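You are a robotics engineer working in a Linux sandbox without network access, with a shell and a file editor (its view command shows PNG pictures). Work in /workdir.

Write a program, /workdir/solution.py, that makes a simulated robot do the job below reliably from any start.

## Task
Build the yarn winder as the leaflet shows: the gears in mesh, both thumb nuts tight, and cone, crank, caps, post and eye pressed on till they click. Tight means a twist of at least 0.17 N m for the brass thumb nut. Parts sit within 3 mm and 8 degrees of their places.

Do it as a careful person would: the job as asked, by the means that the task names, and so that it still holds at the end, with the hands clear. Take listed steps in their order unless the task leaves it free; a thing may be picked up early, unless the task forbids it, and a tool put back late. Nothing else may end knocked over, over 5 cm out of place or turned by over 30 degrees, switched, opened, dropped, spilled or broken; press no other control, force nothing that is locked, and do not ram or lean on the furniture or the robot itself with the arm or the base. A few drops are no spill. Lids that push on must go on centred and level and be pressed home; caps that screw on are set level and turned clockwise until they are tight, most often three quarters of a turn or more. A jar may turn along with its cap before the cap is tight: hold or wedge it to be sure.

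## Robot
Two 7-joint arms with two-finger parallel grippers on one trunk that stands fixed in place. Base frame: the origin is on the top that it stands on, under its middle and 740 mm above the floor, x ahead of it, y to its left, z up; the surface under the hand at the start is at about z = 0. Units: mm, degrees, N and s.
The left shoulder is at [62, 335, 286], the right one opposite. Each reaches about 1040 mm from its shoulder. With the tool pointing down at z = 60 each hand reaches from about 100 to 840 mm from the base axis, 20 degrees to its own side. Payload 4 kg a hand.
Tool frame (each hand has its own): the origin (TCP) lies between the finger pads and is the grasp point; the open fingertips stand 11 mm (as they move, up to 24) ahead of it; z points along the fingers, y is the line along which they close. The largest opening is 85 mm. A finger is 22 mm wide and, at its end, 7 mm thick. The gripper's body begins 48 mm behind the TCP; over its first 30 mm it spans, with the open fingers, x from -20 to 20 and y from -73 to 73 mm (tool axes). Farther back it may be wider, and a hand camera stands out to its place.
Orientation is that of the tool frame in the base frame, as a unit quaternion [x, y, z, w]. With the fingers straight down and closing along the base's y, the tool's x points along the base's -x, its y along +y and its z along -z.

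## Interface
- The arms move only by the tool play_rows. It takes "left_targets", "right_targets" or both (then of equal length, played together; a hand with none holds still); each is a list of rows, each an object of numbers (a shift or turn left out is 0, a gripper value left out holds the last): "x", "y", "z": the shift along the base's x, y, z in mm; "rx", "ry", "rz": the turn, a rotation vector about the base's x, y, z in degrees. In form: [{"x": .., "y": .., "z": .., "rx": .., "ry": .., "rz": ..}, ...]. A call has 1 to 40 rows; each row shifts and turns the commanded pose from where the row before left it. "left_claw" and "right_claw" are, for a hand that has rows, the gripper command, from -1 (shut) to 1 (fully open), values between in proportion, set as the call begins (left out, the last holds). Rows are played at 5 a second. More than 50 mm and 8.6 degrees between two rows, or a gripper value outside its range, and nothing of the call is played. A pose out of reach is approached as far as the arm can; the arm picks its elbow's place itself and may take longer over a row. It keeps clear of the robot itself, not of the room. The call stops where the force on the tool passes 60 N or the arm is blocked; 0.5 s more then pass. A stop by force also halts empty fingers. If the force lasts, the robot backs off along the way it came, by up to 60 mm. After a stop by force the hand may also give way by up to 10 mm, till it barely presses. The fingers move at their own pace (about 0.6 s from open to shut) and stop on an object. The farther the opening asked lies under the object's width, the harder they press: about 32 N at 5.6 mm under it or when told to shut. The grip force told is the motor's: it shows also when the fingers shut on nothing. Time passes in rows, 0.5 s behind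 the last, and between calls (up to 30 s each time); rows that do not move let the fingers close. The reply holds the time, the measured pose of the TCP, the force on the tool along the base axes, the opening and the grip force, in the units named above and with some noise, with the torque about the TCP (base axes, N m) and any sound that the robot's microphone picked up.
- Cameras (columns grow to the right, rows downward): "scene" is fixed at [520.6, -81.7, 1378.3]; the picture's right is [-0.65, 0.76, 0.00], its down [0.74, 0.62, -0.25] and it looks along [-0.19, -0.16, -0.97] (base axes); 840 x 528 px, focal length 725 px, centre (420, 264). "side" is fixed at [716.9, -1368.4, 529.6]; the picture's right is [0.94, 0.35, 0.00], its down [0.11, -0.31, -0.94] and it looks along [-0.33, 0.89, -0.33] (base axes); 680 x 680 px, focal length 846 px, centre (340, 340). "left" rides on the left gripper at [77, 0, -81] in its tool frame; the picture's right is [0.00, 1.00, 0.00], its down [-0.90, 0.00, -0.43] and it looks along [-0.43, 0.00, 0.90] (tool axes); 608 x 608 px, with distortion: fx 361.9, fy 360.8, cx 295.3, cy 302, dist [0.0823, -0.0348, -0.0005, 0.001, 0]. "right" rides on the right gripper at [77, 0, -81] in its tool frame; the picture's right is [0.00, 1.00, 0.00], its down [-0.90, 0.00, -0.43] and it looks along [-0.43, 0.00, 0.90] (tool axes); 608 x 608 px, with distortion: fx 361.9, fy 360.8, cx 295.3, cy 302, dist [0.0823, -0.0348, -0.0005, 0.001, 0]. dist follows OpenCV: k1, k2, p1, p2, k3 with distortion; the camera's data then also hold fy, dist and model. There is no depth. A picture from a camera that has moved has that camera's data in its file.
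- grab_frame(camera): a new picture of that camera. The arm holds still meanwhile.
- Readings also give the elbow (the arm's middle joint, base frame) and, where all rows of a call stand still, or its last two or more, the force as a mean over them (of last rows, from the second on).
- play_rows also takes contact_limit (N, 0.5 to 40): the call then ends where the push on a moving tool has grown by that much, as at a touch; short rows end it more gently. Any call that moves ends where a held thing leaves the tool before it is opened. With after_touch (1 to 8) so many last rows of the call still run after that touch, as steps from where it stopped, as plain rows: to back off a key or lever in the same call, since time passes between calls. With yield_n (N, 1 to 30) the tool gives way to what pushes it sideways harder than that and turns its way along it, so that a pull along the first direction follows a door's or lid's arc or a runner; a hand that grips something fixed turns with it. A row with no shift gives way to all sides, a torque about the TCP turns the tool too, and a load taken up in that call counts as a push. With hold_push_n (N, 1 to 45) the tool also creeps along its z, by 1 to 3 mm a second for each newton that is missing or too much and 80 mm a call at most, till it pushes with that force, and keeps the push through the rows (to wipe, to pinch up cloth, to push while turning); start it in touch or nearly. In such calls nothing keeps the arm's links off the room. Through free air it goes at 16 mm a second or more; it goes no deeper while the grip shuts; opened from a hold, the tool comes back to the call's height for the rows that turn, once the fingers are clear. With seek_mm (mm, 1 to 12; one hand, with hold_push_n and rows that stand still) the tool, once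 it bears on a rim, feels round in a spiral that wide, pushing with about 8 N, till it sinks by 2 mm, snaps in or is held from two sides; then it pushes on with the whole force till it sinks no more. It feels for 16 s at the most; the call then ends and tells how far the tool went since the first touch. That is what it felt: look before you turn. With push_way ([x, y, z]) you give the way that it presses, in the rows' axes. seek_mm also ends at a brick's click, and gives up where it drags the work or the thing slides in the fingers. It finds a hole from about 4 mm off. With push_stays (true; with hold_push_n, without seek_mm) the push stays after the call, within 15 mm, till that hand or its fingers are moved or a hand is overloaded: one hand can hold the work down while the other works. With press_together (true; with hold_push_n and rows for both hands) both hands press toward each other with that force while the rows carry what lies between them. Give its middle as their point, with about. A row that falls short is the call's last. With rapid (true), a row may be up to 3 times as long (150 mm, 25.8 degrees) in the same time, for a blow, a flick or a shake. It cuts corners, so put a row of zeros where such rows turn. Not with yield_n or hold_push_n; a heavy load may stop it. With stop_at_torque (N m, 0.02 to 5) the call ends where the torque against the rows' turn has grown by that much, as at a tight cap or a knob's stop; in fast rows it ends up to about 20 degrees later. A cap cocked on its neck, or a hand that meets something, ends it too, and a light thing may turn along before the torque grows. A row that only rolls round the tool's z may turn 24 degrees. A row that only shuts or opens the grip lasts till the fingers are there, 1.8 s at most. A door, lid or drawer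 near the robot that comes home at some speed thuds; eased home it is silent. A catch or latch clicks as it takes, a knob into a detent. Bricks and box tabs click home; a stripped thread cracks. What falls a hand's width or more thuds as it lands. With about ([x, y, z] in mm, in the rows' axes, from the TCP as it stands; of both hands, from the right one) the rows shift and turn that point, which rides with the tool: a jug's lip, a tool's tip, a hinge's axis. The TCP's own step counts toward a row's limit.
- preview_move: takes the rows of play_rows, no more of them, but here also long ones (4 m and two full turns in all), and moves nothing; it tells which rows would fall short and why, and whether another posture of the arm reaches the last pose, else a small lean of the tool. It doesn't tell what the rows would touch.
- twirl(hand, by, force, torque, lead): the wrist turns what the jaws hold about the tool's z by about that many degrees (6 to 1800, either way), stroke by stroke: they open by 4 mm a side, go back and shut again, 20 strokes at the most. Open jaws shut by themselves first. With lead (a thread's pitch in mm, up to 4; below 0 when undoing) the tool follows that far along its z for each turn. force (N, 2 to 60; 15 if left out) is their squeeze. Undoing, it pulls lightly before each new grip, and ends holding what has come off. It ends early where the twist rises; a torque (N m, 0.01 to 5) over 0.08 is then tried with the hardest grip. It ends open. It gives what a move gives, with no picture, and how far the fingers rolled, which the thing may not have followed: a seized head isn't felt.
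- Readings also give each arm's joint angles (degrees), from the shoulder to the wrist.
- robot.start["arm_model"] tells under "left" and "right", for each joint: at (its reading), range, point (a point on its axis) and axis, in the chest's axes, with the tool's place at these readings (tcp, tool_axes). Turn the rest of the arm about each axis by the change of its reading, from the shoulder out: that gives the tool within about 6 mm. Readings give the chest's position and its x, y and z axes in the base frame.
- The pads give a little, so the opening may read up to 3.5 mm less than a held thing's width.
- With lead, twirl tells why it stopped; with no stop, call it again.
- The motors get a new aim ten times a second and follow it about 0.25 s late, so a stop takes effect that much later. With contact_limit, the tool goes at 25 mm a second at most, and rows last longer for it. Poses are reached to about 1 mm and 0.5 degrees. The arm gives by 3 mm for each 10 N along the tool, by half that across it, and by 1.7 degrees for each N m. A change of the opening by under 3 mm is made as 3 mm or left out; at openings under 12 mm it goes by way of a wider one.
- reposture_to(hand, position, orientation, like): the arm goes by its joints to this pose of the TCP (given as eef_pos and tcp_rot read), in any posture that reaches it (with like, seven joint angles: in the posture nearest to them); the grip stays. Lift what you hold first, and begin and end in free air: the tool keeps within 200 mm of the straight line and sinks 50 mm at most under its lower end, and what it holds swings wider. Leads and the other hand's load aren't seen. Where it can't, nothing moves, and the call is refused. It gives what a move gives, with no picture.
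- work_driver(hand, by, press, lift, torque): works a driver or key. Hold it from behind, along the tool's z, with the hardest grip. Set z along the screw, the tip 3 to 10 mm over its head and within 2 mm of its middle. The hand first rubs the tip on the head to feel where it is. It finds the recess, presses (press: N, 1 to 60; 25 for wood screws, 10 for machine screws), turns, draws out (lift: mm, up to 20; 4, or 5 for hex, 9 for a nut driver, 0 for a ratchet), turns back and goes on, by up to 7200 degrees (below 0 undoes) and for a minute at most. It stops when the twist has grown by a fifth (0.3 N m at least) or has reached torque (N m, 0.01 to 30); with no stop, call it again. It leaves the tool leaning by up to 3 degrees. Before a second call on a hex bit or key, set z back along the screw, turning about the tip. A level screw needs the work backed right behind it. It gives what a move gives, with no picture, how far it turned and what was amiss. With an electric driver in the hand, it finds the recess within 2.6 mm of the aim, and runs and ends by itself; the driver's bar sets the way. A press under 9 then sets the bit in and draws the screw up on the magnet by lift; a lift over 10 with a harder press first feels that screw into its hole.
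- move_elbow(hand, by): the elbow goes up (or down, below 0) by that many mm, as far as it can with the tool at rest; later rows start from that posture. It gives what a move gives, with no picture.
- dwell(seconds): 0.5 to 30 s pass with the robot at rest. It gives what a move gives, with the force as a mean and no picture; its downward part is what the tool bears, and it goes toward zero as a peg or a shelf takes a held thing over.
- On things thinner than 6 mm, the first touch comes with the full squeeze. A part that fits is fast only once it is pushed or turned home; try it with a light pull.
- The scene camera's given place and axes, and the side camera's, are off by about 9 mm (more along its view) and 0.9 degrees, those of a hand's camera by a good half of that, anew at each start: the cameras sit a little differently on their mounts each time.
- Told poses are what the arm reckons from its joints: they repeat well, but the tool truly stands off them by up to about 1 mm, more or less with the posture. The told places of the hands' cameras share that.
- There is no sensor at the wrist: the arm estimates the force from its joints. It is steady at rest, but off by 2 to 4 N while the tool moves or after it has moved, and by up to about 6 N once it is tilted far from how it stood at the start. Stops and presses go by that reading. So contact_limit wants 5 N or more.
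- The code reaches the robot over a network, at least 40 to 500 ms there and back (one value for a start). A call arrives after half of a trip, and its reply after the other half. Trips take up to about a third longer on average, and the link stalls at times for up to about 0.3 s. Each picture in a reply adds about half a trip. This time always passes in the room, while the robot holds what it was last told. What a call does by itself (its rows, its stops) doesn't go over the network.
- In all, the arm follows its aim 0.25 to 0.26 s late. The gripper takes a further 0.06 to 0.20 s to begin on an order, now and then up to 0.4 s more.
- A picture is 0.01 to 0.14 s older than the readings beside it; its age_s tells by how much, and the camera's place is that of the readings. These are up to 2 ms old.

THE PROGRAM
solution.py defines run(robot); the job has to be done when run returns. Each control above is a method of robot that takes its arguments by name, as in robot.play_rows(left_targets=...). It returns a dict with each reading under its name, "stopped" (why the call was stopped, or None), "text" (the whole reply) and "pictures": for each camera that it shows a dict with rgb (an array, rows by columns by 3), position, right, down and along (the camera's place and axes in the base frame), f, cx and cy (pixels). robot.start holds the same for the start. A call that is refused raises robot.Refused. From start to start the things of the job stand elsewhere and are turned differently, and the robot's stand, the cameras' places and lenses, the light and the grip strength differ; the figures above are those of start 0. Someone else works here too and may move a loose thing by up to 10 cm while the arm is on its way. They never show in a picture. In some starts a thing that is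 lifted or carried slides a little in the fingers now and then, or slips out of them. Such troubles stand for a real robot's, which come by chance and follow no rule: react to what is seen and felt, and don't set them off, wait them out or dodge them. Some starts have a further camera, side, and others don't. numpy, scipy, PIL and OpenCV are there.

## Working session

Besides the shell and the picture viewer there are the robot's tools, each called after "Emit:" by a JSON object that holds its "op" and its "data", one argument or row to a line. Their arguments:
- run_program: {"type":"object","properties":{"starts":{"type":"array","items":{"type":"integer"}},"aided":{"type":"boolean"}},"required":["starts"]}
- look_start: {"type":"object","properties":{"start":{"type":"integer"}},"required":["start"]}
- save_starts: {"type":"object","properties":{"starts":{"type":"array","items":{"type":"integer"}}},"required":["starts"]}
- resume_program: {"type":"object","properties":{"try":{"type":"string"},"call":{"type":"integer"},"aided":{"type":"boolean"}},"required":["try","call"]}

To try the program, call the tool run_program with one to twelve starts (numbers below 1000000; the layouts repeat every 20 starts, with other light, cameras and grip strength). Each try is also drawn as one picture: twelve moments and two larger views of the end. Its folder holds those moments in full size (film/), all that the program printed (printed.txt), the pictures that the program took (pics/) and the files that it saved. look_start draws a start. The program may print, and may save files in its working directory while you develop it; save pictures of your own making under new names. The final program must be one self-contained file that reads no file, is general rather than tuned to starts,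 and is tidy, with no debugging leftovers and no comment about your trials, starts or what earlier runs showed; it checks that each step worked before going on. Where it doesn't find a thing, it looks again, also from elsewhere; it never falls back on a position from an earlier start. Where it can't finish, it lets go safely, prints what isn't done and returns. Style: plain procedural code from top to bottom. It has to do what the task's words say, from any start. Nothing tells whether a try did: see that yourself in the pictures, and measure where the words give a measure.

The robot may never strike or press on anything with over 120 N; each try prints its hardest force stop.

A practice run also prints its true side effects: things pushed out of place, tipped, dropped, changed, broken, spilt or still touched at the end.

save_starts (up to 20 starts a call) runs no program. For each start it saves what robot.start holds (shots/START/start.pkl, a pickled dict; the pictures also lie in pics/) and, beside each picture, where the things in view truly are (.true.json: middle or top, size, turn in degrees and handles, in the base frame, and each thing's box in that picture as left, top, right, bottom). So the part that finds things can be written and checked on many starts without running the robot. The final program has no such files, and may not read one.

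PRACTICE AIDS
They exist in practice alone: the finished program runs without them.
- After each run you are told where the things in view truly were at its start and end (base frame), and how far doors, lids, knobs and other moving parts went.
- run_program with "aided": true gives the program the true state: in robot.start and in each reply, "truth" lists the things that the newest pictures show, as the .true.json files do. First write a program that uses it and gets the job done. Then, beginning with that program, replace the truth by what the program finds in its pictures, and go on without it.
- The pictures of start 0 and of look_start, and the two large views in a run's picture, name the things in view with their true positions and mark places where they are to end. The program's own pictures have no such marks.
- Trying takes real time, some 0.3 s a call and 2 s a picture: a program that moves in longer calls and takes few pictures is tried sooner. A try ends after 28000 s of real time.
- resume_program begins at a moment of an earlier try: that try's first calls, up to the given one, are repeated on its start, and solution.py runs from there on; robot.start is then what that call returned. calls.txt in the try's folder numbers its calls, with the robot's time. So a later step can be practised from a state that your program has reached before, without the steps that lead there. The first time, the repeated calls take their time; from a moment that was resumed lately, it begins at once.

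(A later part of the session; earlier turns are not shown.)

```bash
cd /workdir && cat src/f_find.py src/f_parts.py
```

```text
# ---------------------------------------------------------------- finding the base and the room

def purple(view):
    return (view.lab[..., 1] - view.lab[..., 2] > 30) & (view.clear > 0)


def spot_base(view):
    """Lays the base's outline over the purple that a view shows. Returns how well it is filled, and its pose."""
    ground = np.stack(np.meshgrid(np.arange(-100, 900, 4), np.arange(-800, 800, 4), [12]), axis=-1)[:, :, 0]
    pixels = project(view, ground)
    cover = sample(np.float32(purple(view)), pixels) * in_sight(view, pixels)
    patch = np.stack(np.meshgrid(np.arange(-136, 137, 4), np.arange(-136, 137, 4), [0]), axis=-1)[:, :, 0]
    best = (0, 0, (0, 0))
    for yaw in range(-180, 0, 3):
        outside = np.max(np.abs(apply(spin(-yaw), patch)[..., :2]) - (110, 40), axis=-1)
        kernel = (outside <= 0) * 1.0 - (np.abs(outside - 14) < 6)
        fill = cv2.filter2D(np.float32(cover), -1, np.float32(kernel / np.sum(outside <= 0)))
        best = max(best, (fill.max(), yaw, np.unravel_index(fill.argmax(), fill.shape)))
    return best[0], pose(ground[best[2]] * (1, 1, 0)) @ spin(best[1])


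def find_base():
    """The rough pose of the base. Where the arms hide it, they draw back and all cameras look."""
    best = spot_base(world.first_views["scene"])
    for radius, yaw in ((330, 180), (330, 90), (330, 270), (480, 180)):
        if best[0] > 0.75:
            break
        for hand in HANDS:
            foot = world.arms[hand].shoulder * (1, 1, 0)
            follow_route(hand, pose(foot) @ spin(heading(tool(hand)[:3, 3] - foot)) @ pointing((radius, 0, 380), yaw), None)
        best = max([best] + [spot_base(photograph(name)) for name in ("scene", *HANDS)], key=lambda found: found[0])
    log("base spotted", best[0], fmt(best[1]))  #D
    if best[0] < 0.45:
        raise Setback("the base was not found")
    return best[1]


def lay_out_room():
    """Places the wall, and for now the leaflet, by the base."""
    world.room = world.base.T
    world.wall = np.r_[-world.room[:3, 1], world.room[:3, 1] @ world.room[:3, 3] + 340]
    world.leaflet.T = world.room @ pose((0, 160, 0))
    note_room()


def view_from(hand, T):
    """A stand-in for the view that a hand's camera would have at tool pose T."""
    first = world.first_views[hand]
    return Record(**{**vars(first), "told": T @ inv(first.tool) @ first.told})


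def look_down(target, height, worth, hands=HANDS):
    """Takes a picture of a place, from the viewpoint at a height over it that is worth most. None if there is no way."""
    cloud, options = obstacles(), []
    for hand, yaw, tilt in itertools.product(hands, range(0, 360, 30), (20, 0, -25, -45)):
        T = pointing((0, 0, target[2] + height), yaw, tilt)
        T = pose(target - on_level(view_from(hand, T), [(304, 225)], target[2])[0]) @ T
        cost = effort(hand, [T, raised(T, 50)], 85, cloud, 25) + 30 * (hand != world.last_hand)
        if cost < np.inf:
            options.append((worth(view_from(hand, T)) * np.exp(-cost / 250), hand, T))
    for _, hand, T in sorted(options, key=lambda option: -option[0])[:4]:
        if travel(hand, T, 85):
            return photograph(hand)
    return None


def fit_base(views, spread):
    """Fits the base and the camera's mount together, first by colour and then by edges. Returns the score."""
    for view in views:
        view.outline = cv2.GaussianBlur(np.float32(purple(view)) * 60, (0, 0), 1)[..., None]
    start = world.base.T
    spread = (spread, spread, 0.1, 0, 0, spread / 4)
    T = fit_thing(world.base, views, spread, reaches=(30, 20, 12, 8, 4), calibrate=True, layer="outline")[0]
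    world.base.T, score = fit_thing(world.base, views, spread, T, reaches=(4, 3, 2, 1.5, 1.5), calibrate=True)
    log("fit base", views[0].name, len(views), step_between(start, world.base.T), world.mounts[views[0].name], "%.2f" % score)  #D
    return score


def novelty(view, earlier_views):
    return min([norm(step_between(view.told, earlier.told)[3:]) for earlier in earlier_views] + [110])


def calibrate(hand, base_known):
    """Finds how a hand's camera sits on its mount, from views of the base taken from different sides."""
    views = []

    def worth(view):
        corners = in_sight(view, project(view, apply(world.base.T, SHAPES["base"].hulls[0])), 25)
        return (0.05 + corners.mean()) * novelty(view, views)

    for count in range(6):
        view = look_down(world.base.T[:3, 3], 135, worth, [hand])
        if view is None:
            break
        fill, T = spot_base(view)
        log("calib view", hand, fmt(view.tool), "fill %.2f" % fill, step_between(world.base.T, T))  #D
        if fill > 0.75 and norm(T[:3, 3] - world.base.T[:3, 3]) > 35:
            views, base_known = [], False
        if fill > 0.75 and not base_known:
            world.base.T = T
        views.append(view)
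        if len(views) >= 3:
            world.mounts.pop(hand, None)
            if fit_base(views, 0.3 if base_known else 10) > 0.4:
                for v in views: keep("calib", v, None, 304, 1)  #D
                return views
    raise Setback(f"the {hand} camera could not be checked on the base")


def find_leaflet(views):
    """Tries the leaflet's outline and panels at all likely places, and fits the best."""
    scores, start = 0, world.room @ pose((0, 165, 0))
    shifts = np.array(list(itertools.product(range(-72, 73, 4), range(-32, 33, 4), [0])))
    for view in views:
        points = visible_edges(view, [Record(kind="leaflet", T=start)], [])[0][::4]
        light = view.lab[..., 0]
        lines = np.minimum(np.hypot(cv2.Sobel(light, -1, 1, 0), cv2.Sobel(light, -1, 0, 1)), 25) * view.clear
        lines = cv2.GaussianBlur(lines, (0, 0), 1.5) - cv2.GaussianBlur(lines, (0, 0), 6)
        if len(points):
            pixels = [project(view, apply(start @ spin(yaw) @ inv(start), points) + shifts[:, None] @ start[:3, :3].T)
                      for yaw in range(-4, 5)]
            scores = scores + np.array([np.sum(sample(lines, p) * in_sight(view, p), axis=1) for p in pixels])
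    yaw, shift = np.unravel_index(np.argmax(scores), np.shape(scores))
    start = start @ pose(shifts[shift], (0, 0, yaw - 4))
    world.leaflet.T, score = fit_thing(world.leaflet, views, (4, 4, 0.1, 0, 0, 1), start, reaches=(4, 2, 1.5))
    log("leaflet", fmt(inv(world.room) @ start), fmt(inv(world.room) @ world.leaflet.T), "%.2f" % score)  #D
    note_room()


def set_up(robot):
    """Gets to know the arms, the cameras and the room. Returns the pictures taken on the way."""
    vars(world).update(robot=robot, now=robot.start, mounts={}, things=[], barred=[], click_heard=False, last_hand=None,
                       last_seen=None, setbacks=0, winder_lost=False, wall=np.array([-1, 0, 0, 2000]), built={},
                       backdrop=np.nan)
    world.calls, world.shots = 0, []  #D
    world.arms = {hand: read_arm(robot.start, hand) for hand in HANDS}
    world.first_views = {name: make_view(name, robot.start["pictures"][name]) for name in ("scene", *HANDS)}
    add_thing("pole", np.eye(4))
    for hand in HANDS:
        add_thing("foot", pose(world.arms[hand].shoulder * (1, 1, 0)))
    note_room()
    world.base = world.built["base"] = add_thing("base", find_base())
    world.leaflet = add_thing("leaflet", np.eye(4))
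    lay_out_room()
    first, second = sorted(HANDS, key=lambda hand: abs(norm(world.arms[hand].shoulder - world.base.T[:3, 3]) - 520))
    views = calibrate(first, False)
    lay_out_room()
    views += calibrate(second, True)
    find_leaflet(views)
    return views
# ---------------------------------------------------------------- finding the parts

COLOURS = {"bush": "brass", "nut": "brass", "pinion": "blue", "platter": "blue", "drive gear": "green",
           "green cap": "green", "eye": "green", "crank": "purple", "spacer": "black", "end cap": "black",
           "double gear": "white", "cone": "white", "grip": "white", "bridge": "grey", "post": "grey"}
TINTS = {"purple": 1, "blue": 2, "green": 3, "brass": 4}
HIDDEN_TURNS = {"pinion": range(-72, 73, 36), "double gear": range(-90, 90, 9), "drive gear": range(-80, 81, 20),
                "post": range(-45, 45, 15), "bridge": (0, 180)}
OTHER_TILTS = {"bush": [180], "nut": [180], "platter": [135, 180], "drive gear": [35], "double gear": [180],
               "green cap": [180], "end cap": [135, 180], "crank": [180]}
TABLE = np.stack(np.meshgrid(np.arange(-625, 576, 25), np.arange(-400, 326, 25), [6]), axis=-1)[:, :, 0]


def lying(kind, roll=0, tilt=90):
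    """The pose in which a part comes to rest when it is tipped so that its side at heading roll rises."""
    shape, T = SHAPES[kind], pose(turn=(0, -tilt, 0)) @ spin(-roll)
    for _ in range(3):
        hull = cv2.convexHull(np.float32(apply(T, shape.corners)[:, [0, 2]]))[:, 0]
        after = np.roll(hull, -1, axis=0)
        weight_at = apply(T, shape.centroid)[0]
        under = (hull[:, 0] <= weight_at) != (after[:, 0] <= weight_at)
        run = (after - hull)[under][np.argmin((hull + after)[under, 1])]
        T = pose(turn=(0, wrap(heading(run), 180), 0)) @ T
    return raised(T, -apply(T, shape.corners)[:, 2].min())


@functools.cache
def attitudes(kind):
    """The ways in which a part may rest on the table."""
    if kind == "bridge":
        return [np.eye(4), pose((0, 0, 12))]
    on_a_side = [lying(kind, roll) for roll in {"crank": (97.4, -97.4), "eye": (0, 90)}.get(kind, (0,))]
    return [np.eye(4)] + on_a_side + [lying(kind, 0, tilt) for tilt in OTHER_TILTS.get(kind, ())]


def is_round(kind, T):
    return kind not in (*HIDDEN_TURNS, "crank", "eye") and abs(T[2, 2]) > 0.97


def unlike_ground(tone, usable, outside, tolerance):
    """Which pixels are unlike the ground around them. outside: how far each lies beyond that sort of ground."""
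    sure = usable & (outside < -25)
    if sure.sum() < 400:
        return np.ones_like(sure)
    usual = ground = np.median(tone[sure], axis=0)
    for slack in (2.2, 1.2, 1):
        alike = usable & (outside < 40) & (norm((tone - ground) / tolerance, axis=2) < slack)
        sums = np.dstack([tone * alike[..., None], np.float32(alike)])
        sums = cv2.resize(sums, None, fx=1 / 8, fy=1 / 8, interpolation=cv2.INTER_AREA)
        sums = cv2.resize(cv2.GaussianBlur(sums, (0, 0), 3.5), tone.shape[1::-1])
        ground = (sums[..., :3] + 0.003 * usual) / (sums[..., 3:] + 0.003)
    return (outside >= 40) | (norm((tone - ground) / tolerance, axis=2) > 1)


def is_loose(thing):
    return thing.kind in COLOURS and not thing.hand and all(thing is not built for built in world.built.values())


def loose_parts(kind=None):
    return [thing for thing in world.things if is_loose(thing) and kind in (None, thing.kind)]


def beside(view, things):
    """Which pixels of a view are well clear of these things."""
    hulls = [apply(thing.T, hull) for thing in things for hull in SHAPES[thing.kind].hulls]
    image = paint(view, np.ones_like(view.clear), hulls, 0) if hulls else np.ones_like(view.clear)
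    return cv2.erode(image, np.ones((9, 9)), borderValue=0) > 0


def blank_out(view, things):
    """Leaves known things out of the search in a view."""
    view.open &= beside(view, things)
    view.masks = {colour: mask * view.open for colour, mask in view.masks.items()}


def tint_of(kind):
    return TINTS.get(COLOURS.get(kind), 0) if kind != "base" else TINTS["purple"]


def tone_of(rgb, window):
    """A smoothed picture as lightness, warmth and greenness."""
    smooth = cv2.GaussianBlur(np.float32(cv2.medianBlur(rgb, window)), (0, 0), 0.7)
    return np.log(smooth + 8) @ np.float32([[1 / 3, 1, -0.5], [1 / 3, 0, 1], [1 / 3, -1, -0.5]])


def tints(tone):
    warm, green = tone[..., 1], tone[..., 2]
    return np.select([green < -0.15, warm < -0.35, green - warm / 2 > 0.12, (warm > 0.6) | (green > 0.12)],
                     list(TINTS.values()))


def sort_pixels(view, anywhere=False):
    """Notes where a view may show loose parts, and what stands out from the table there, by colour.

    With anywhere, the winder and the far ends of the table count too.
    """
    tone = tone_of(view.rgb, 5)
    light, warm, view.tint = tone[..., 0], tone[..., 1], tints(tone)
    coarse = np.stack(np.meshgrid(*[np.arange(3.5, size, 8) for size in view.size]), axis=-1)
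    ground = apply(inv(world.room), on_level(view, coarse, 0)).reshape(*coarse.shape[:2], 3)
    x, y, _ = cv2.split(cv2.resize(ground, view.size))
    built = [*world.built.values(), Record(kind="pins", T=world.base.T)]
    table, free = (view.clear > 0) & (y < 370) & beside(view, all_but(*loose_parts(), *built)), beside(view, built)
    view.open = table & free & (np.abs(x) < 580) & (y > -420) & (y < 350)
    off_mat = np.maximum(np.abs(x) - 400, np.abs(y) - 150)
    odd = unlike_ground(tone, view.open, off_mat, (0.25, 0.05, 0.05))
    odd &= unlike_ground(tone, view.open & (warm > 0.21), -off_mat, (0.3, 0.15, 0.07))
    odd |= cv2.dilate(np.uint8(free), np.ones((17, 17))) == 0
    for tint in range(5) if anywhere else ():
        view.open |= table & (view.tint == tint) & beside(view, [thing for thing in built if tint_of(thing.kind) == tint])
    plain = view.tint == 0
    masks = {"white": plain & (light > 4.3), "grey": plain, "black": plain & (light < 4.85)}
    masks.update({colour: view.tint == tint for colour, tint in TINTS.items()})
    masks["brass"] |= plain & (light > 5.35)
    view.masks = {colour: cv2.morphologyEx(np.uint8(view.open & odd & mask), cv2.MORPH_OPEN, np.ones((3, 3)))
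                  for colour, mask in masks.items()}


def match_outline(view, kind, T, reach):
    """Slides a part's outline over the pixels of its colour. Returns the best fit, the share in sight and the pose."""
    shape = SHAPES[kind]
    pixels = project(view, apply(T, shape.corners))
    corner = np.floor(pixels.min(axis=0)).astype(int) - 8
    size = (pixels.max(axis=0) + 9 - corner).astype(int)
    if size.max() > 700 or np.any(corner > view.size) or np.any(corner + size < 0):
        return 0, 0, T
    inside = paint(view, np.zeros(size[::-1], np.uint8), [apply(T, hull) for hull in shape.hulls], 1, corner)
    ring = cv2.dilate(inside, np.ones((12, 12))) - cv2.dilate(inside, np.ones((4, 4)))
    shifts = np.linspace(-reach, reach, min(reach + 1, 13)).round().astype(int)
    shares = []
    for zone in (inside, ring):
        rows, columns = np.unravel_index(np.resize(np.flatnonzero(zone), 1 + zone.sum())[::1 + zone.sum() // 150], zone.shape)
        at = (np.clip(rows + corner[1] + shifts[:, None, None], 0, view.size[1] - 1),
              np.clip(columns + corner[0] + shifts[:, None], 0, view.size[0] - 1))
        shares += [view.masks[COLOURS[kind]][at].mean(axis=2), view.open[at].mean(axis=2) + 0.01]
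    fit, share = shares[0] / shares[1] - shares[2] / shares[3], shares[1]
    row, column = np.unravel_index(np.argmax(fit * np.sqrt(share)), fit.shape)
    middle = apply(T, shape.middle)
    moved = on_level(view, project(view, middle) + shifts[[column, row]], middle[2])[0]
    return fit[row, column], share[row, column], pose(moved - middle) @ T


def turned_about_middle(kind, T, angle):
    middle = apply(T, SHAPES[kind].middle)
    return pose(middle) @ spin(angle) @ pose(-middle) @ T


def not_below_table(kind, T):
    return raised(T, max(-apply(T, SHAPES[kind].corners)[:, 2].min(), 0))


def settle(kind, T, views, reaches=(6, 3, 2, 1.5)):
    """Fits a part that rests on the table to the edges in the views. Returns its pose and the score."""
    spread = (3, 3, 0.3, 0, 0, 0 if is_round(kind, T) else 8)
    frame = pose(apply(T, SHAPES[kind].middle))
    motion, score = fit_edges([Record(kind=kind, T=T)], views, spread, reaches, frame, all_but(*loose_parts()))
    return motion @ T, score


def settle_at_any_turn(kind, T, views):
    """The same, for parts whose outline says little about the way they are turned."""
    T, score = settle(kind, T, views)
    if kind not in HIDDEN_TURNS or abs(T[2, 2]) < 0.97:
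        return T, score
    fits = [settle(kind, turned_about_middle(kind, T, angle), views, (3, 2, 1.5)) for angle in HIDDEN_TURNS[kind]]
    return max(fits, key=lambda fit: fit[1])


def floor_at(view, pixel):
    """The height of what a part seen at this pixel would lie on: the bridge, the base or the table."""
    for name, floor in (("bridge", 54), ("base", 14)):
        if name in world.built:
            place = apply(inv(world.built[name].T), on_level(view, pixel, floor + 7)[0])
            if np.all(np.abs(place[:2]) < SHAPES[name].corners[:, :2].max(axis=0)):
                return floor
    return 0


def guesses(view, kind, least_fit=0.5):
    """Yields the poses in which a part of this kind would explain a patch of its colour, and how well."""
    shape = SHAPES[kind]
    _, _, patches, centres = cv2.connectedComponentsWithStats(view.masks[COLOURS[kind]])
    for (_, _, width, height, area), centre in zip(patches[1:], centres[1:]):
        scale = view.lens[0, 0] / norm(on_level(view, centre, 10)[0] - camera(view)[:3, 3])
        extents = np.sort(np.ptp(shape.corners, axis=0)) * scale
        if scale < 0.55 or not 0.3 * extents[0] * extents[1] < area < 10 * extents[1] * extents[2]:
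            continue
        for attitude in attitudes(kind):
            attitude = raised(attitude, floor_at(view, centre))
            middle = apply(attitude, shape.middle)
            T = pose(on_level(view, centre, middle[2])[0] - middle) @ attitude
            any_turn = is_round(kind, T) or kind in HIDDEN_TURNS and kind != "bridge" and abs(T[2, 2]) > 0.97
            reach = int(max(width, height) // 3 + 3)
            for turns in ([0], [0]) if any_turn else (range(0, 360, 24), (-8, 0, 8), (-3, 0, 3)):
                matches = [match_outline(view, kind, turned_about_middle(kind, T, turn), reach) for turn in turns]
                fit, share, T = max(matches, key=lambda match: match[0] * np.sqrt(match[1]))
                reach = max(reach // 3, 3)
            if fit > least_fit and share > least_fit + 0.05:
                yield T, fit


def weigh(guess, view):
    """Adds what a view says for or against a guess, weighted by how well it shows that place."""
    fit, share, T = match_outline(view, guess.kind, guess.T, 4)
    distance = norm(guess.T[:3, 3] - camera(view)[:3, 3])
    if share > 0.5 and distance < 650:
        weight = (share * min(330 / distance, 1.2)) ** 2
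        guess.evidence += weight * fit * max(settle(guess.kind, start, [view], (3, 2, 1.5))[1] for start in (T, guess.T)) if fit > 0.3 else 0
        guess.weight += weight
        guess.views += [view] * int(fit > 0.3)
    usual = lean(guess.T) < 10 or guess.kind in ("cone", "crank", "eye")
    guess.rank = guess.evidence / (guess.weight + 0.3) * (1 if usual else 0.6)


def missing_kinds():
    kinds = [step.kind for step in STEPS]
    return [kind for kind in COLOURS if kinds.count(kind) > sum(thing.kind == kind for thing in world.things)]


def overlap(first, second):
    clouds = [apply(thing.T, SHAPES[thing.kind].cloud) for thing in (first, second)]
    return cdist(*clouds).min() < 2.5 or norm(clouds[0].mean(axis=0) - clouds[1].mean(axis=0)) < 15


def add_guesses(pool, view, views):
    """Weighs the guesses so far against a new view, and adds those that it suggests."""
    sort_pixels(view)
    blank_out(view, loose_parts())
    views.append(view)
    for guess in pool:
        weigh(guess, view)
    for kind in missing_kinds():
        for T, _ in guesses(view, kind):
            T, score = settle(kind, T, [view])
            if score > 0.2 or kind in HIDDEN_TURNS and score > 0.12:
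                pool.append(Record(kind=kind, T=settle_at_any_turn(kind, T, [view])[0], evidence=0, weight=0, views=[]))
                for each in views:
                    weigh(pool[-1], each)


def accept_guesses(pool, views, least_rank):
    """Puts the parts on the map that are sure enough. Returns the guesses that are still open."""
    undecided = []
    for guess in sorted(pool, key=lambda guess: -guess.rank):
        if guess.rank < 0.08 or guess.kind not in missing_kinds() or any(overlap(guess, part) for part in loose_parts()):
            continue
        rivals = [other.rank for other in pool if other.kind != guess.kind and norm(other.T[:2, 3] - guess.T[:2, 3]) < 20]
        needed = least_rank * (0.75 if COLOURS[guess.kind] == "grey" else 1.3 if is_round(guess.kind, guess.T) else 1)
        if guess.rank < max(needed, 1.25 * max(rivals, default=0)):
            undecided.append(guess)
            continue
        nearest = sorted(guess.views, key=lambda view: norm(guess.T[:3, 3] - view.told[:3, 3]))[:3]
        new = [add_thing(guess.kind, settle_at_any_turn(guess.kind, guess.T, nearest)[0])]
        log("found", guess.kind, fmt(new[0].T), "rank %.2f weight %.1f" % (guess.rank, guess.weight))  #D
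        if guess.kind == "bridge" and guess.T[2, 3] > 6:
            new.append(add_thing("rest", raised(new[0].T, -new[0].T[2, 3])))
        for view in views:
            blank_out(view, new)
    return undecided


def shown(view):
    """How well a view shows each place of the table, from 0 to 1."""
    points, eye = apply(world.room, TABLE.reshape(-1, 3)), camera(view)[:3, 3]
    quality = np.clip((700 - norm(points - eye, axis=1)) / 300, 0, 1) * in_sight(view, project(view, points), 25)
    for thing in world.things:
        if SHAPES[thing.kind].radius > 150:
            back, index = inv(thing.T), np.flatnonzero(quality)
            quality[index[hidden(SHAPES[thing.kind], apply(back, eye), apply(back, points[index]))]] = 0
    return quality.reshape(TABLE.shape[:2])


def around(point, radius):
    """Weights for the places of the table, which fall off with the distance from a point."""
    return np.exp(-(norm(TABLE - apply(inv(world.room), point * (1, 1, 0)), axis=2) / radius) ** 2)


def likely_places():
    x, y = TABLE[..., 0], TABLE[..., 1]
    weights = np.clip((540 - np.abs(x)) / 80, 0.1, 1) * np.clip((380 - np.abs(y + 40)) / 80, 0.1, 1)
    return weights * ((np.abs(x) > 200) | (y < 170))


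def look_where_wanted(wanted, height):
    """Takes a picture of the part of the table that is most wanted. Returns the place aimed at, and the view or None."""
    dense = cv2.GaussianBlur(wanted, (0, 0), 1 if height < 200 else 2.5, borderType=cv2.BORDER_CONSTANT)
    target = apply(world.room, TABLE[np.unravel_index(dense.argmax(), dense.shape)])
    return target, look_down(target, height, lambda view: np.sum(wanted * shown(view)))


def survey(first_views=()):
    """Looks over the table till all parts are on the map, with a closer look in between where a guess is in doubt."""
    wanted, pool, views, fresh = likely_places(), [], [], list(first_views)
    patience = np.ones_like(wanted)
    for count in range(24):
        for view in fresh:
            wanted *= 1 - 0.8 * shown(view)
            add_guesses(pool, view, views)
            pool = accept_guesses(pool, views, 0.5 if view is not fresh[-1] else 0.3 if count < 14 else 0.2)
        if not missing_kinds():
            break
        doubts = sum((guess.rank * around(guess.T[:3, 3], 35) * patience for guess in pool[:3]), 0 * wanted)
        closer = count > 1 and count % 2 == 0 and doubts.max() > 0.13
        target, view = look_where_wanted(doubts, 160) if closer else look_where_wanted(wanted, 250)
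        patience *= 1 - 0.6 * around(target, 60) * closer
        log("search", count, missing_kinds(), target.round(), [(g.kind, round(float(g.rank), 2)) for g in pool[:3]])  #D
        wanted *= 1 - 0.5 * around(target, 90)
        fresh = [view] if view else []


def look_at_loose_part(part, view):
    """Measures where a part stands, from close by, and notes the parts around it that are gone."""
    sort_pixels(view, True)
    for thing in loose_parts():
        fit, share, _ = match_outline(view, thing.kind, thing.T, 8)
        if thing is not part and world.setbacks < 2 and share > 0.9 and fit < 0.15 and norm(thing.T[:3, 3] - view.told[:3, 3]) < 300:
            log("gone?", thing.kind, fmt(thing.T), fit, share)  #D
            lose(thing)
    fit, share, shifted = match_outline(view, part.kind, part.T, 24)
    T, score = max([settle(part.kind, start, [view], (8, 5, 3, 2, 1.5)) for start in (part.T, shifted)], key=lambda fit: fit[1])
    T, score = settle_at_any_turn(part.kind, T, [view])
    log("look", part.kind, step_between(part.T, T), "fit %.2f share %.2f score %.2f" % (fit, share, score))  #D
    if score < 0.2 or score < 0.35 and fit < 0.35:
        keep("miss_" + part.kind, view, part.T[:3, 3], 200, 2)  #D
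        lose(part)
    part.T = not_below_table(part.kind, T)
    if world.last_seen is not None:
        raise Setback("a part is not where it was")
```

```bash
cd /workdir && cat src/f_refind.py src/h_handle.py
```

```text
# ---------------------------------------------------------------- finding a part again, however it lies

FLOORS = (0, 14, 54)
REVERSIBLE = ("spacer", "grip", "bridge")


def look_around(kind, point):
    """Pictures of a place from close by, from three sides."""
    views, probes = [], point + 9 * np.vstack([np.eye(3), -np.eye(3)[:2]])

    def worth(view):
        eye, seen = view.told[:3, 3], np.ones(len(probes), bool)
        for thing in world.things:
            seen &= ~hidden(SHAPES[thing.kind], apply(inv(thing.T), eye), apply(inv(thing.T), probes))
        ways = np.array([(0, 0, 1)] + [unit(earlier.told[:3, 3] - point) for earlier in views])
        return (seen.mean() + 0.05) * np.prod(norm(ways - unit(eye - point), axis=1) + 0.1)

    for _ in range(3):
        attempts = (look_down(point, height + SHAPES[kind].radius, worth) for height in (65, 105, 165))
        views += itertools.islice(filter(None, attempts), 1)
    for view in views:
        sort_pixels(view, True)
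        blank_out(view, loose_parts())
    return views


def colour_votes(kind, point, views):
    """How far the views agree that the places around a point have a part's colour. Returns a lookup and the best place."""
    shape = SHAPES[kind]
    cell = np.clip(shape.radius / 12, 1.5, 3.5)
    corner, size = point * (1, 1, 0) - (shape.radius + 45, shape.radius + 45, 0), 2 * shape.radius + 90
    grid = corner + np.stack(np.mgrid[:size:cell, :size:cell, :125:cell], axis=-1)
    votes = 0
    for view in views:
        against = 0.5 * view.open + 0.5 * (view.tint != tint_of(kind)) * view.clear
        image = cv2.GaussianBlur(np.float32(np.where(view.masks[COLOURS[kind]], 1, -against)), (0, 0), 1.5)
        pixels = project(view, grid)
        votes = votes + sample(image, pixels) * in_sight(view, pixels) / len(views)
    dense = gaussian_filter(votes, np.ptp(shape.corners, axis=0).min() / 4 / cell, mode="constant")
    dense *= np.exp(-(norm(grid - point, axis=-1) / (shape.radius + 70)) ** 2)
    votes = np.pad(gaussian_filter(votes, 0.7), 1, constant_values=-1)

    def lookup(points):
        index = np.clip(((points - corner) / cell + 1.5).astype(int), 0, np.array(votes.shape) - 1)
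        return votes[index[..., 0], index[..., 1], index[..., 2]]

    return lookup, grid[np.unravel_index(dense.argmax(), dense.shape)]


def rough_poses(kind, lookup, centre):
    """Moves and turns a swarm of poses into a part's colour. Returns the best that differ from each other."""
    shape = SHAPES[kind]
    probes = shape.cloud[::1 + len(shape.cloud) // 100] - shape.middle
    R = Rotation.random(500, random_state=0).as_matrix()
    places = centre + R[::-1, 0] * shape.radius / 4
    for size in np.geomspace(1, 0.08, 12):
        turns = Rotation.from_rotvec(0.4 * size * np.vstack([np.eye(3), -np.eye(3), np.zeros((7, 3))])).as_matrix()
        shifts = 0.3 * size * shape.radius * np.vstack([np.zeros((7, 3)), np.eye(3), -np.eye(3)])
        turned, shifted = turns @ R[:, None], places[:, None] + shifts
        fits = lookup(probes @ turned.swapaxes(2, 3) + shifted[:, :, None]).mean(axis=2)
        best = np.arange(len(R)), fits.argmax(axis=1)
        R, places, fits = turned[best], shifted[best], fits[best]
    chosen = []
    for i in np.argsort(-fits):
        T = pose(places[i], Rotation.from_matrix(R[i]).as_rotvec(degrees=True)) @ pose(-shape.middle)
        if len(chosen) < 20 and all(difference(kind, T, other) > 0.35 for other in chosen):
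            chosen.append(T)
    middle = pose(apply(chosen[0], shape.middle), (0, 0, heading(chosen[0][:3, 0])))
    return chosen + [middle @ pose(turn=(turn, 0, 0)) @ pose(-shape.middle) for turn in (0, 180)]


def telling_axes(kind):
    """The axes of a part whose directions tell how it lies."""
    return [0, 2] if kind in ("bridge", "crank", "eye") else [2]


def difference(kind, A, B):
    return max(np.abs(A - B)[:3, telling_axes(kind)].max(), norm(apply(A - B, SHAPES[kind].middle)) / 30)


def at_rest(kind, T):
    """The poses near T in which a part rests evenly on the table, the base or the bridge."""
    middle, axes, result = apply(T, SHAPES[kind].middle), telling_axes(kind), []
    for attitude, floor in itertools.product(attitudes(kind), FLOORS):
        (xx, xy), (yx, yy) = T[:2, axes] @ attitude[:2, axes].T
        even = raised(spin(heading((xx + yy, yx - xy))) @ attitude, floor)
        offset = middle - apply(even, SHAPES[kind].middle)
        if abs(offset[2]) < 7 and np.abs(even - T)[:3, axes].max() < 0.45:
            result.append(pose(offset * (1, 1, 0)) @ even)
    return result


def variants(kind, T):
    """Poses that are easily mistaken for T: turned over, shifted, tipped."""
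    shape = SHAPES[kind]
    middle, step = pose(shape.middle), 2 + shape.radius / 8
    changes = [pose((0, 0, z), (180, 0, 0)) for z in (-4, 0, 4)] + [pose(turn=(0, 180, 0)), spin(180)]
    changes += [pose(way * step) for way in np.vstack([np.eye(3), -np.eye(3)])]
    changes += [pose(turn=way * 250 / step / 3) for way in np.vstack([np.eye(3), -np.eye(3)])]
    return [T @ middle @ change @ inv(middle) for change in changes]


def rate_pose(kind, T, views, lookup, even):
    """A candidate and its merit: the length of edges that it explains, less where its colour or place is unlikely."""
    thing, cloud, others = Record(kind=kind, T=T), apply(T, SHAPES[kind].cloud), all_but(*loose_parts())
    lengths = np.array([visible_edges(view, [thing], others)[3].sum() for view in views])
    scores = np.array([fit_edges([thing], [view], (0.3, 0.3, 0.3, 0, 0, 0), (2, 1.5), others=others)[1] for view in views])
    low = cloud[:, 2].min()
    off = max(-low - 1, min(low - 1.5, abs(low - 14) - 1.5, cdist(cloud[::3], obstacles()).min() - 4), 0)
    thing.score, thing.colour = scores @ lengths / (lengths.sum() + 1), lookup(cloud).mean()
    thing.merit = (thing.score - 0.15) * lengths.sum() * max(0.6 + thing.colour, 0.2) * (1.15 if even else 1 / (1 + off / 2))
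    thing.even = even  #D
    return thing


def open_steps(kind):
    """The steps whose seats are ready for a part of this kind, and may have caught one as it fell."""
    return [step for step in STEPS if step.kind == kind and step.name not in world.built and step.on in world.built]


def best_pose(kind, point, views):
    """The pose, free in all directions, that explains the views best."""
    lookup, centre = colour_votes(kind, point, views)
    starts, fits, varied = rough_poses(kind, lookup, centre), [], []
    for start in [raised(seat_of(step), height) for step in open_steps(kind) for height in range(0, int(step.entry), 4)]:
        if norm(apply(start, SHAPES[kind].middle) - point) < 40:
            T = fit_thing(Record(kind=kind, T=start), views, (0.5, 0.5, 2, 0, 0, 10))[0]
            fits.append(rate_pose(kind, T, views, lookup, True))
    for _ in range(5):
        for start in starts:
            motion, score = fit_edges([Record(kind=kind, T=start)], views, (3, 3, 3, 10, 10, 10), (9, 6, 4, 2.5, 1.5),
                                      pose(apply(start, SHAPES[kind].middle)), all_but(*loose_parts()))
            fits.append(rate_pose(kind, motion @ start, views, lookup, False))
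            fits += [rate_pose(kind, settle(kind, even, views)[0], views, lookup, True) for even in at_rest(kind, fits[-1].T)]
        fits.sort(key=lambda fit: -fit.merit)
        new = [fit.T for fit in fits if all(difference(kind, fit.T, T) > 0.15 for T in varied)][:1]
        if fits[0].score > 0.45 and any(difference(kind, fits[0].T, T) < 0.15 for T in varied):
            break
        starts, varied = [start for T in new for start in variants(kind, T)], varied + new
    return fits[0]


def examine(suspect):
    """Takes a close look at a place. Notes how the part would lie there, and how sure that is."""
    views, shape = look_around(suspect.kind, suspect.point), SHAPES[suspect.kind]
    suspect.certainty = 0
    if len(views) > 1:
        fit = best_pose(suspect.kind, suspect.point, views)
        turn_over = 180 * (suspect.kind in REVERSIBLE and lean(fit.T) > 90)
        suspect.T = not_below_table(suspect.kind, fit.T @ pose(shape.middle, (turn_over, 0, 0)) @ pose(-shape.middle))
        suspect.certainty = fit.merit / shape.radius * (fit.score > (0.28 if fit.colour > 0.1 else 0.38) and fit.colour > -0.3)
        log("examined", suspect.kind, suspect.point.round(), "promise %.2f" % suspect.promise, fmt(suspect.T), "score %.2f colour %.2f even %d certainty %.1f" % (fit.score, fit.colour, fit.even, suspect.certainty))  #D
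        for i, view in enumerate(views): keep("exam%d_" % i + suspect.kind, view, apply(suspect.T, shape.middle), 60 + 2 * shape.radius, 200 / (60 + 2 * shape.radius), [suspect])  #D


def suspects_in(view):
    """Yields the places where a view may show a missing part."""
    sort_pixels(view, True)
    blank_out(view, loose_parts())
    for kind in missing_kinds():
        for T, fit in guesses(view, kind, 0.2):
            T, score = settle(kind, T, [view])
            point = apply(T, SHAPES[kind].middle)
            promise = fit * score * min(400 / norm(point - view.told[:3, 3]), 1) ** 2 * (1.5 if tint_of(kind) else 1)
            yield Record(kind=kind, point=point, promise=promise * is_on_table(point, 0))


def is_on_table(point, margin):
    x, y, _ = apply(inv(world.room), point)
    return -620 - margin < x < 560 + margin and -395 - margin < y < 340 + margin


def look_at_scene():
    """A picture of the fixed camera; it counts as clear where no arm is in the way."""
    view = photograph("scene")
    ball = 100 * unit(np.array(list(itertools.product((-1, 0, 1), repeat=3))))
    for hand in HANDS:
        limbs = links(hand, joints(hand)).reshape(3, -1, 1, 3) + ball
        paint(view, view.clear, list(limbs.reshape(3, -1, 3)), 0)
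    view.rec.joints = {h: joints(h) for h in HANDS}; view.rec.tag = ("scene", [(t.kind, t.T.copy(), t.hand) for t in world.things], dict(world.mounts))  #D
    view.tone = tone_of(view.rgb, 3)
    return view


def remember_scene():
    """Keeps how the table looks while no part is missing."""
    view = look_at_scene()
    world.backdrop = np.where(view.clear[..., None] > 0, view.tone, world.backdrop)


def suspects_in_scene():
    """Yields the places where something has turned up in the fixed camera's picture."""
    view, scale = look_at_scene(), np.float32((0.2, 0.12, 0.07))
    contrast, change = (view.tone - tone_of(view.rgb, 41)) / scale, (view.tone - world.backdrop) / scale
    news, change = norm(contrast, axis=2), norm(change, axis=2)
    news = np.where(np.isnan(change), 0.3 * news, np.minimum(news, change))
    news = cv2.GaussianBlur(np.float32(news * view.clear * beside(view, [world.base])), (0, 0), 1.8)
    for row, column in np.argwhere((news == cv2.dilate(news, np.ones((25, 25)))) & (news > 0.9)):
        point = on_level(view, (column, row), 10)[0]
        known = any(norm(apply(part.T, SHAPES[part.kind].middle) - point) < 45 for part in loose_parts())
        for kind in missing_kinds() if is_on_table(point, 60) and not known else ():
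            shade = {"black": -1, "white": 1}.get(COLOURS[kind], 0) * contrast[row, column, 0]
            alike = tints(view.tone[row, column]) == tint_of(kind) and shade >= 0
            yield Record(kind=kind, point=point, promise=min(news[row, column], 3) * (0.2 if alike else 0.05))


def find_again():
    """Looks for the parts that are missing: first where one was last seen, then farther and farther out."""
    wanted, suspects, examined = likely_places(), [], []
    if world.last_seen is not None:
        wanted = 0.02 * wanted + (wanted > 0) * (0.2 * around(world.last_seen, 300) + around(world.last_seen, 110))
        for step in [step for kind in missing_kinds() for step in open_steps(kind)]:
            point = apply(seat_of(step), SHAPES[step.kind].middle)
            suspects.append(Record(kind=step.kind, point=point, promise=0.1 + 0.22 * (norm((point - world.last_seen)[:2]) < 25)))
    world.last_seen = None
    for count in range(22):
        if not missing_kinds():
            return
        target, view = look_where_wanted(wanted, 250)
        log("search", count, missing_kinds(), target.round())  #D
        wanted *= (1 - 0.5 * around(target, 90)) * (1 - 0.8 * shown(view) if view else 1)
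        suspects += suspects_in(view) if view else []
        suspects += suspects_in_scene() if 0 < count < 12 else []
        for suspect in sorted(suspects, key=lambda suspect: -suspect.promise):
            repeats = sum(done.kind == suspect.kind and norm(done.point - suspect.point) < 35 for done in examined)
            if (suspect.kind in missing_kinds() and suspect.promise > max(0.3 * 0.85 ** count, 0.06)
                    and repeats <= count // 10 and len(examined) < 2 + count // 2 + len(missing_kinds())):
                examine(suspect)
                examined.append(suspect)
                accept_examined([suspect], 2.5)
        accept_examined(examined, 2.5 if count < 5 else 1.5)


def accept_examined(examined, least_certainty):
    for suspect in sorted(examined, key=lambda suspect: -suspect.certainty):
        if (suspect.certainty > least_certainty and suspect.kind in missing_kinds()
                and not any(overlap(suspect, part) for part in loose_parts(suspect.kind))):
            add_thing(suspect.kind, suspect.T)


# ---------------------------------------------------------------- taking and setting down

def reach(hand, goal, width=None, work=None):
    """Travels to a pose; where that fails, the pose of the work there is not planned again."""
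    if not travel(hand, goal, width):
        world.barred.append((hand, goal if work is None else work))
        raise Setback(f"the {hand} arm found no way")


def grip(part, hand, grasp):
    """Goes in along the fingers and shuts them on a part."""
    goal, before = part.T @ grasp.G, tool(hand)
    go_straight(hand, goal, contact_limit=10)
    if is_at(hand, goal):
        set_jaws(hand, 0)
    log("grip", part.kind, hand, "tilt", grasp.tilt, step_between(goal, tool(hand)), readings(hand))  #D
    if not -4 < opening(hand) - grasp.hold.width < 3:
        set_jaws(hand, grasp.opening)
        go_straight(hand, before)
        world.barred.append((hand, goal))
        raise Setback(f"the grip on the {part.kind} failed")
    in_hand = inv(tool(hand)) @ part.T
    part.in_hand = pose((0, -apply(in_hand, grasp.hold.point)[1], 0)) @ in_hand
    part.hand, part.width, part.grasp, part.attitude = hand, grasp.hold.width, grasp, attitude_of(part)


def take(part, hand, grasp):
    """Looks at a part from close by, grips it and lifts it. Leaves it if it stands other than was planned for."""
    distance, planned = stand_off(part.kind, grasp), part.T @ grasp.G
    reach(hand, backed(planned, distance), grasp.opening, planned)
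    view = photograph(hand)
    look_at_loose_part(part, view)
    keep("take_" + part.kind, view, part.T[:3, 3], 150, 2)  #D
    if norm(step_between(planned, part.T @ grasp.G)) > 9:
        return False
    go_straight(hand, backed(part.T @ grasp.G, distance - 12), grasp.opening)
    grip(part, hand, grasp)
    cloud, boxes = obstacles(), part_boxes(part.kind)
    heights = [height for height in (35, 50, 65, 80) if clearance(boxes, raised(part.T, height), cloud) > 5]
    go_straight(hand, raised(tool(hand), min(heights, default=35)))
    return True


def look_at_held_part(part, view):
    """Measures how a part sits in the fingers, where it may have slid or swung."""
    frame, reaches = view.tool @ pose(apply(part.in_hand, part.grasp.hold.point)), (9, 5, 3, 2, 1.5)
    fits = [fit_thing(part, [view], (1.5, 0.4, 0.3, 0, 0, 2), frame=frame, reaches=reaches[skip:]) for skip in (0, 2)]
    T, score = max(fits, key=lambda fit: fit[1])
    first = step_between(part.in_hand, inv(view.tool) @ T), score  #D
    best = needed = score * (1.35 if norm(T[:3, 3] - part.T[:3, 3]) < 2 else 1.1)
    for slide, swing in ((0, 0), (4, 0), (-4, 0), (0, 8), (0, -8), (0, 18), (0, -18), (9, 0)):
        start = frame @ pose((0, 0, slide), (0, swing, 0)) @ inv(frame) @ part.T
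        other, other_score = fit_thing(part, [view], (3, 0.4, 3, 0, 6, 5), start, frame=frame, reaches=reaches)
        if not slide and not swing: second = step_between(part.in_hand, inv(view.tool) @ other), other_score  #D
        other_score -= 0.006 * np.degrees(np.arccos(min(other[:3, 2] @ part.T[:3, 2], 1)))
        if other_score > best:
            T, best = other, other_score
    log("in hand", part.kind, first[0], "%.2f" % first[1], *(["USED", step_between(part.in_hand, inv(view.tool) @ T), "%.2f" % best] if best > needed else ["loose %.2f" % second[1]]))  #D
    part.T, part.in_hand = T, inv(view.tool) @ T


def set_down(part, T):
    """Brings a held part to rest on the table at pose T."""
    hand, let_go_at = part.hand, release(part.kind, T, part.grasp.G, part.width)
    reach(hand, raised(let_go_at, 30) @ inv(part.in_hand), work=let_go_at @ part.grasp.G)
    view = photograph(hand)
    look_at_held_part(part, view)
    keep("down_" + part.kind, view, part.T[:3, 3], 150, 2)  #D
    goal = let_go_at @ inv(part.in_hand)
    goal = raised(goal, max(2.5 - above_table(hand_boxes(part.width), goal), 0))
    go_straight(hand, raised(goal, 8))
    go_straight(hand, raised(goal, -2), pace=3, contact_limit=5)
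    log("set down", part.kind, step_between(T, part.T), readings(hand))  #D
    part.hand, part.T = None, T
    set_jaws(hand, part.grasp.opening)
    go_straight(hand, backed(tool(hand), stand_off(part.kind, part.grasp)))


def put_aside(part):
    """Sets a held part down at a free place: upright if its grasp allows, else as it lay."""
    for attitude in (np.eye(4), part.attitude):
        for T in itertools.islice(places_to_set_down(part, part.hand, part.grasp, attitude), 6):
            if travel(part.hand, raised(release(part.kind, T, part.grasp.G, part.width), 30) @ inv(part.in_hand)):
                return set_down(part, T)
    raise Setback(f"there is no place to set the {part.kind} down")


def shove(part):
    """Pushes a part that can't be gripped into the open, and looks where it has got to."""
    plan, world.barred = shove_plan(part), []
    if plan:
        hand, start, shift = plan
        log("shove", part.kind, hand, fmt(part.T), fmt(start), shift)  #D
        reach(hand, backed(start, 60), 0, start)
        go_straight(hand, start, 0, contact_limit=8)
        if is_at(hand, start):
            go_straight(hand, pose(shift) @ start, pace=5, contact_limit=7)
            part.T = pose(tool(hand)[:3, 3] - start[:3, 3]) @ part.T
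        log("shoved", step_between(start, tool(hand)), readings(hand))  #D
        go_straight(hand, pose(-2 * unit(shift)) @ tool(hand))
        go_straight(hand, backed(tool(hand), 60))
    lose(part)
    raise Setback(f"the {part.kind} lay where no grip was possible")


def move_to_better_place(part):
    """Stands a part up in good reach, or else clears a neighbour away from it, or else shoves it."""
    plan = detour_plan(part) or detour_plan(part, 5)
    for other in [] if plan else parts_in_the_way(part):
        plan = detour_plan(other)
        if plan:
            part = other
            break
    if not plan:
        return shove(part)
    hand, grasp, T = plan
    log("detour", part.kind, hand, grasp.tilt, fmt(part.T), "to", fmt(T))  #D
    if take(part, hand, grasp):
        set_down(part, T)


def is_on_winder(part):
    return np.all(np.abs(apply(inv(world.base.T) @ part.T, SHAPES[part.kind].middle)[:2]) < (120, 50))


def fetch(step):
    """Gets a part for the step into a hand that can build it in; one that has fallen on the winder goes first."""
    for _ in range(8):
        seat_costs, parts = {}, loose_parts(step.kind)
        parts = list(filter(is_on_winder, parts)) or parts
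        plans = [direct_plan(step, part, part.T, seat_costs) + (part,) for part in parts]
        cost, hand, grasp, part = min(plans, key=lambda plan: plan[0])
        if cost == np.inf:
            move_to_better_place(part)
        elif take(part, hand, grasp):
            return part
    raise Setback(f"the {step.kind} could not be brought to hand")
```

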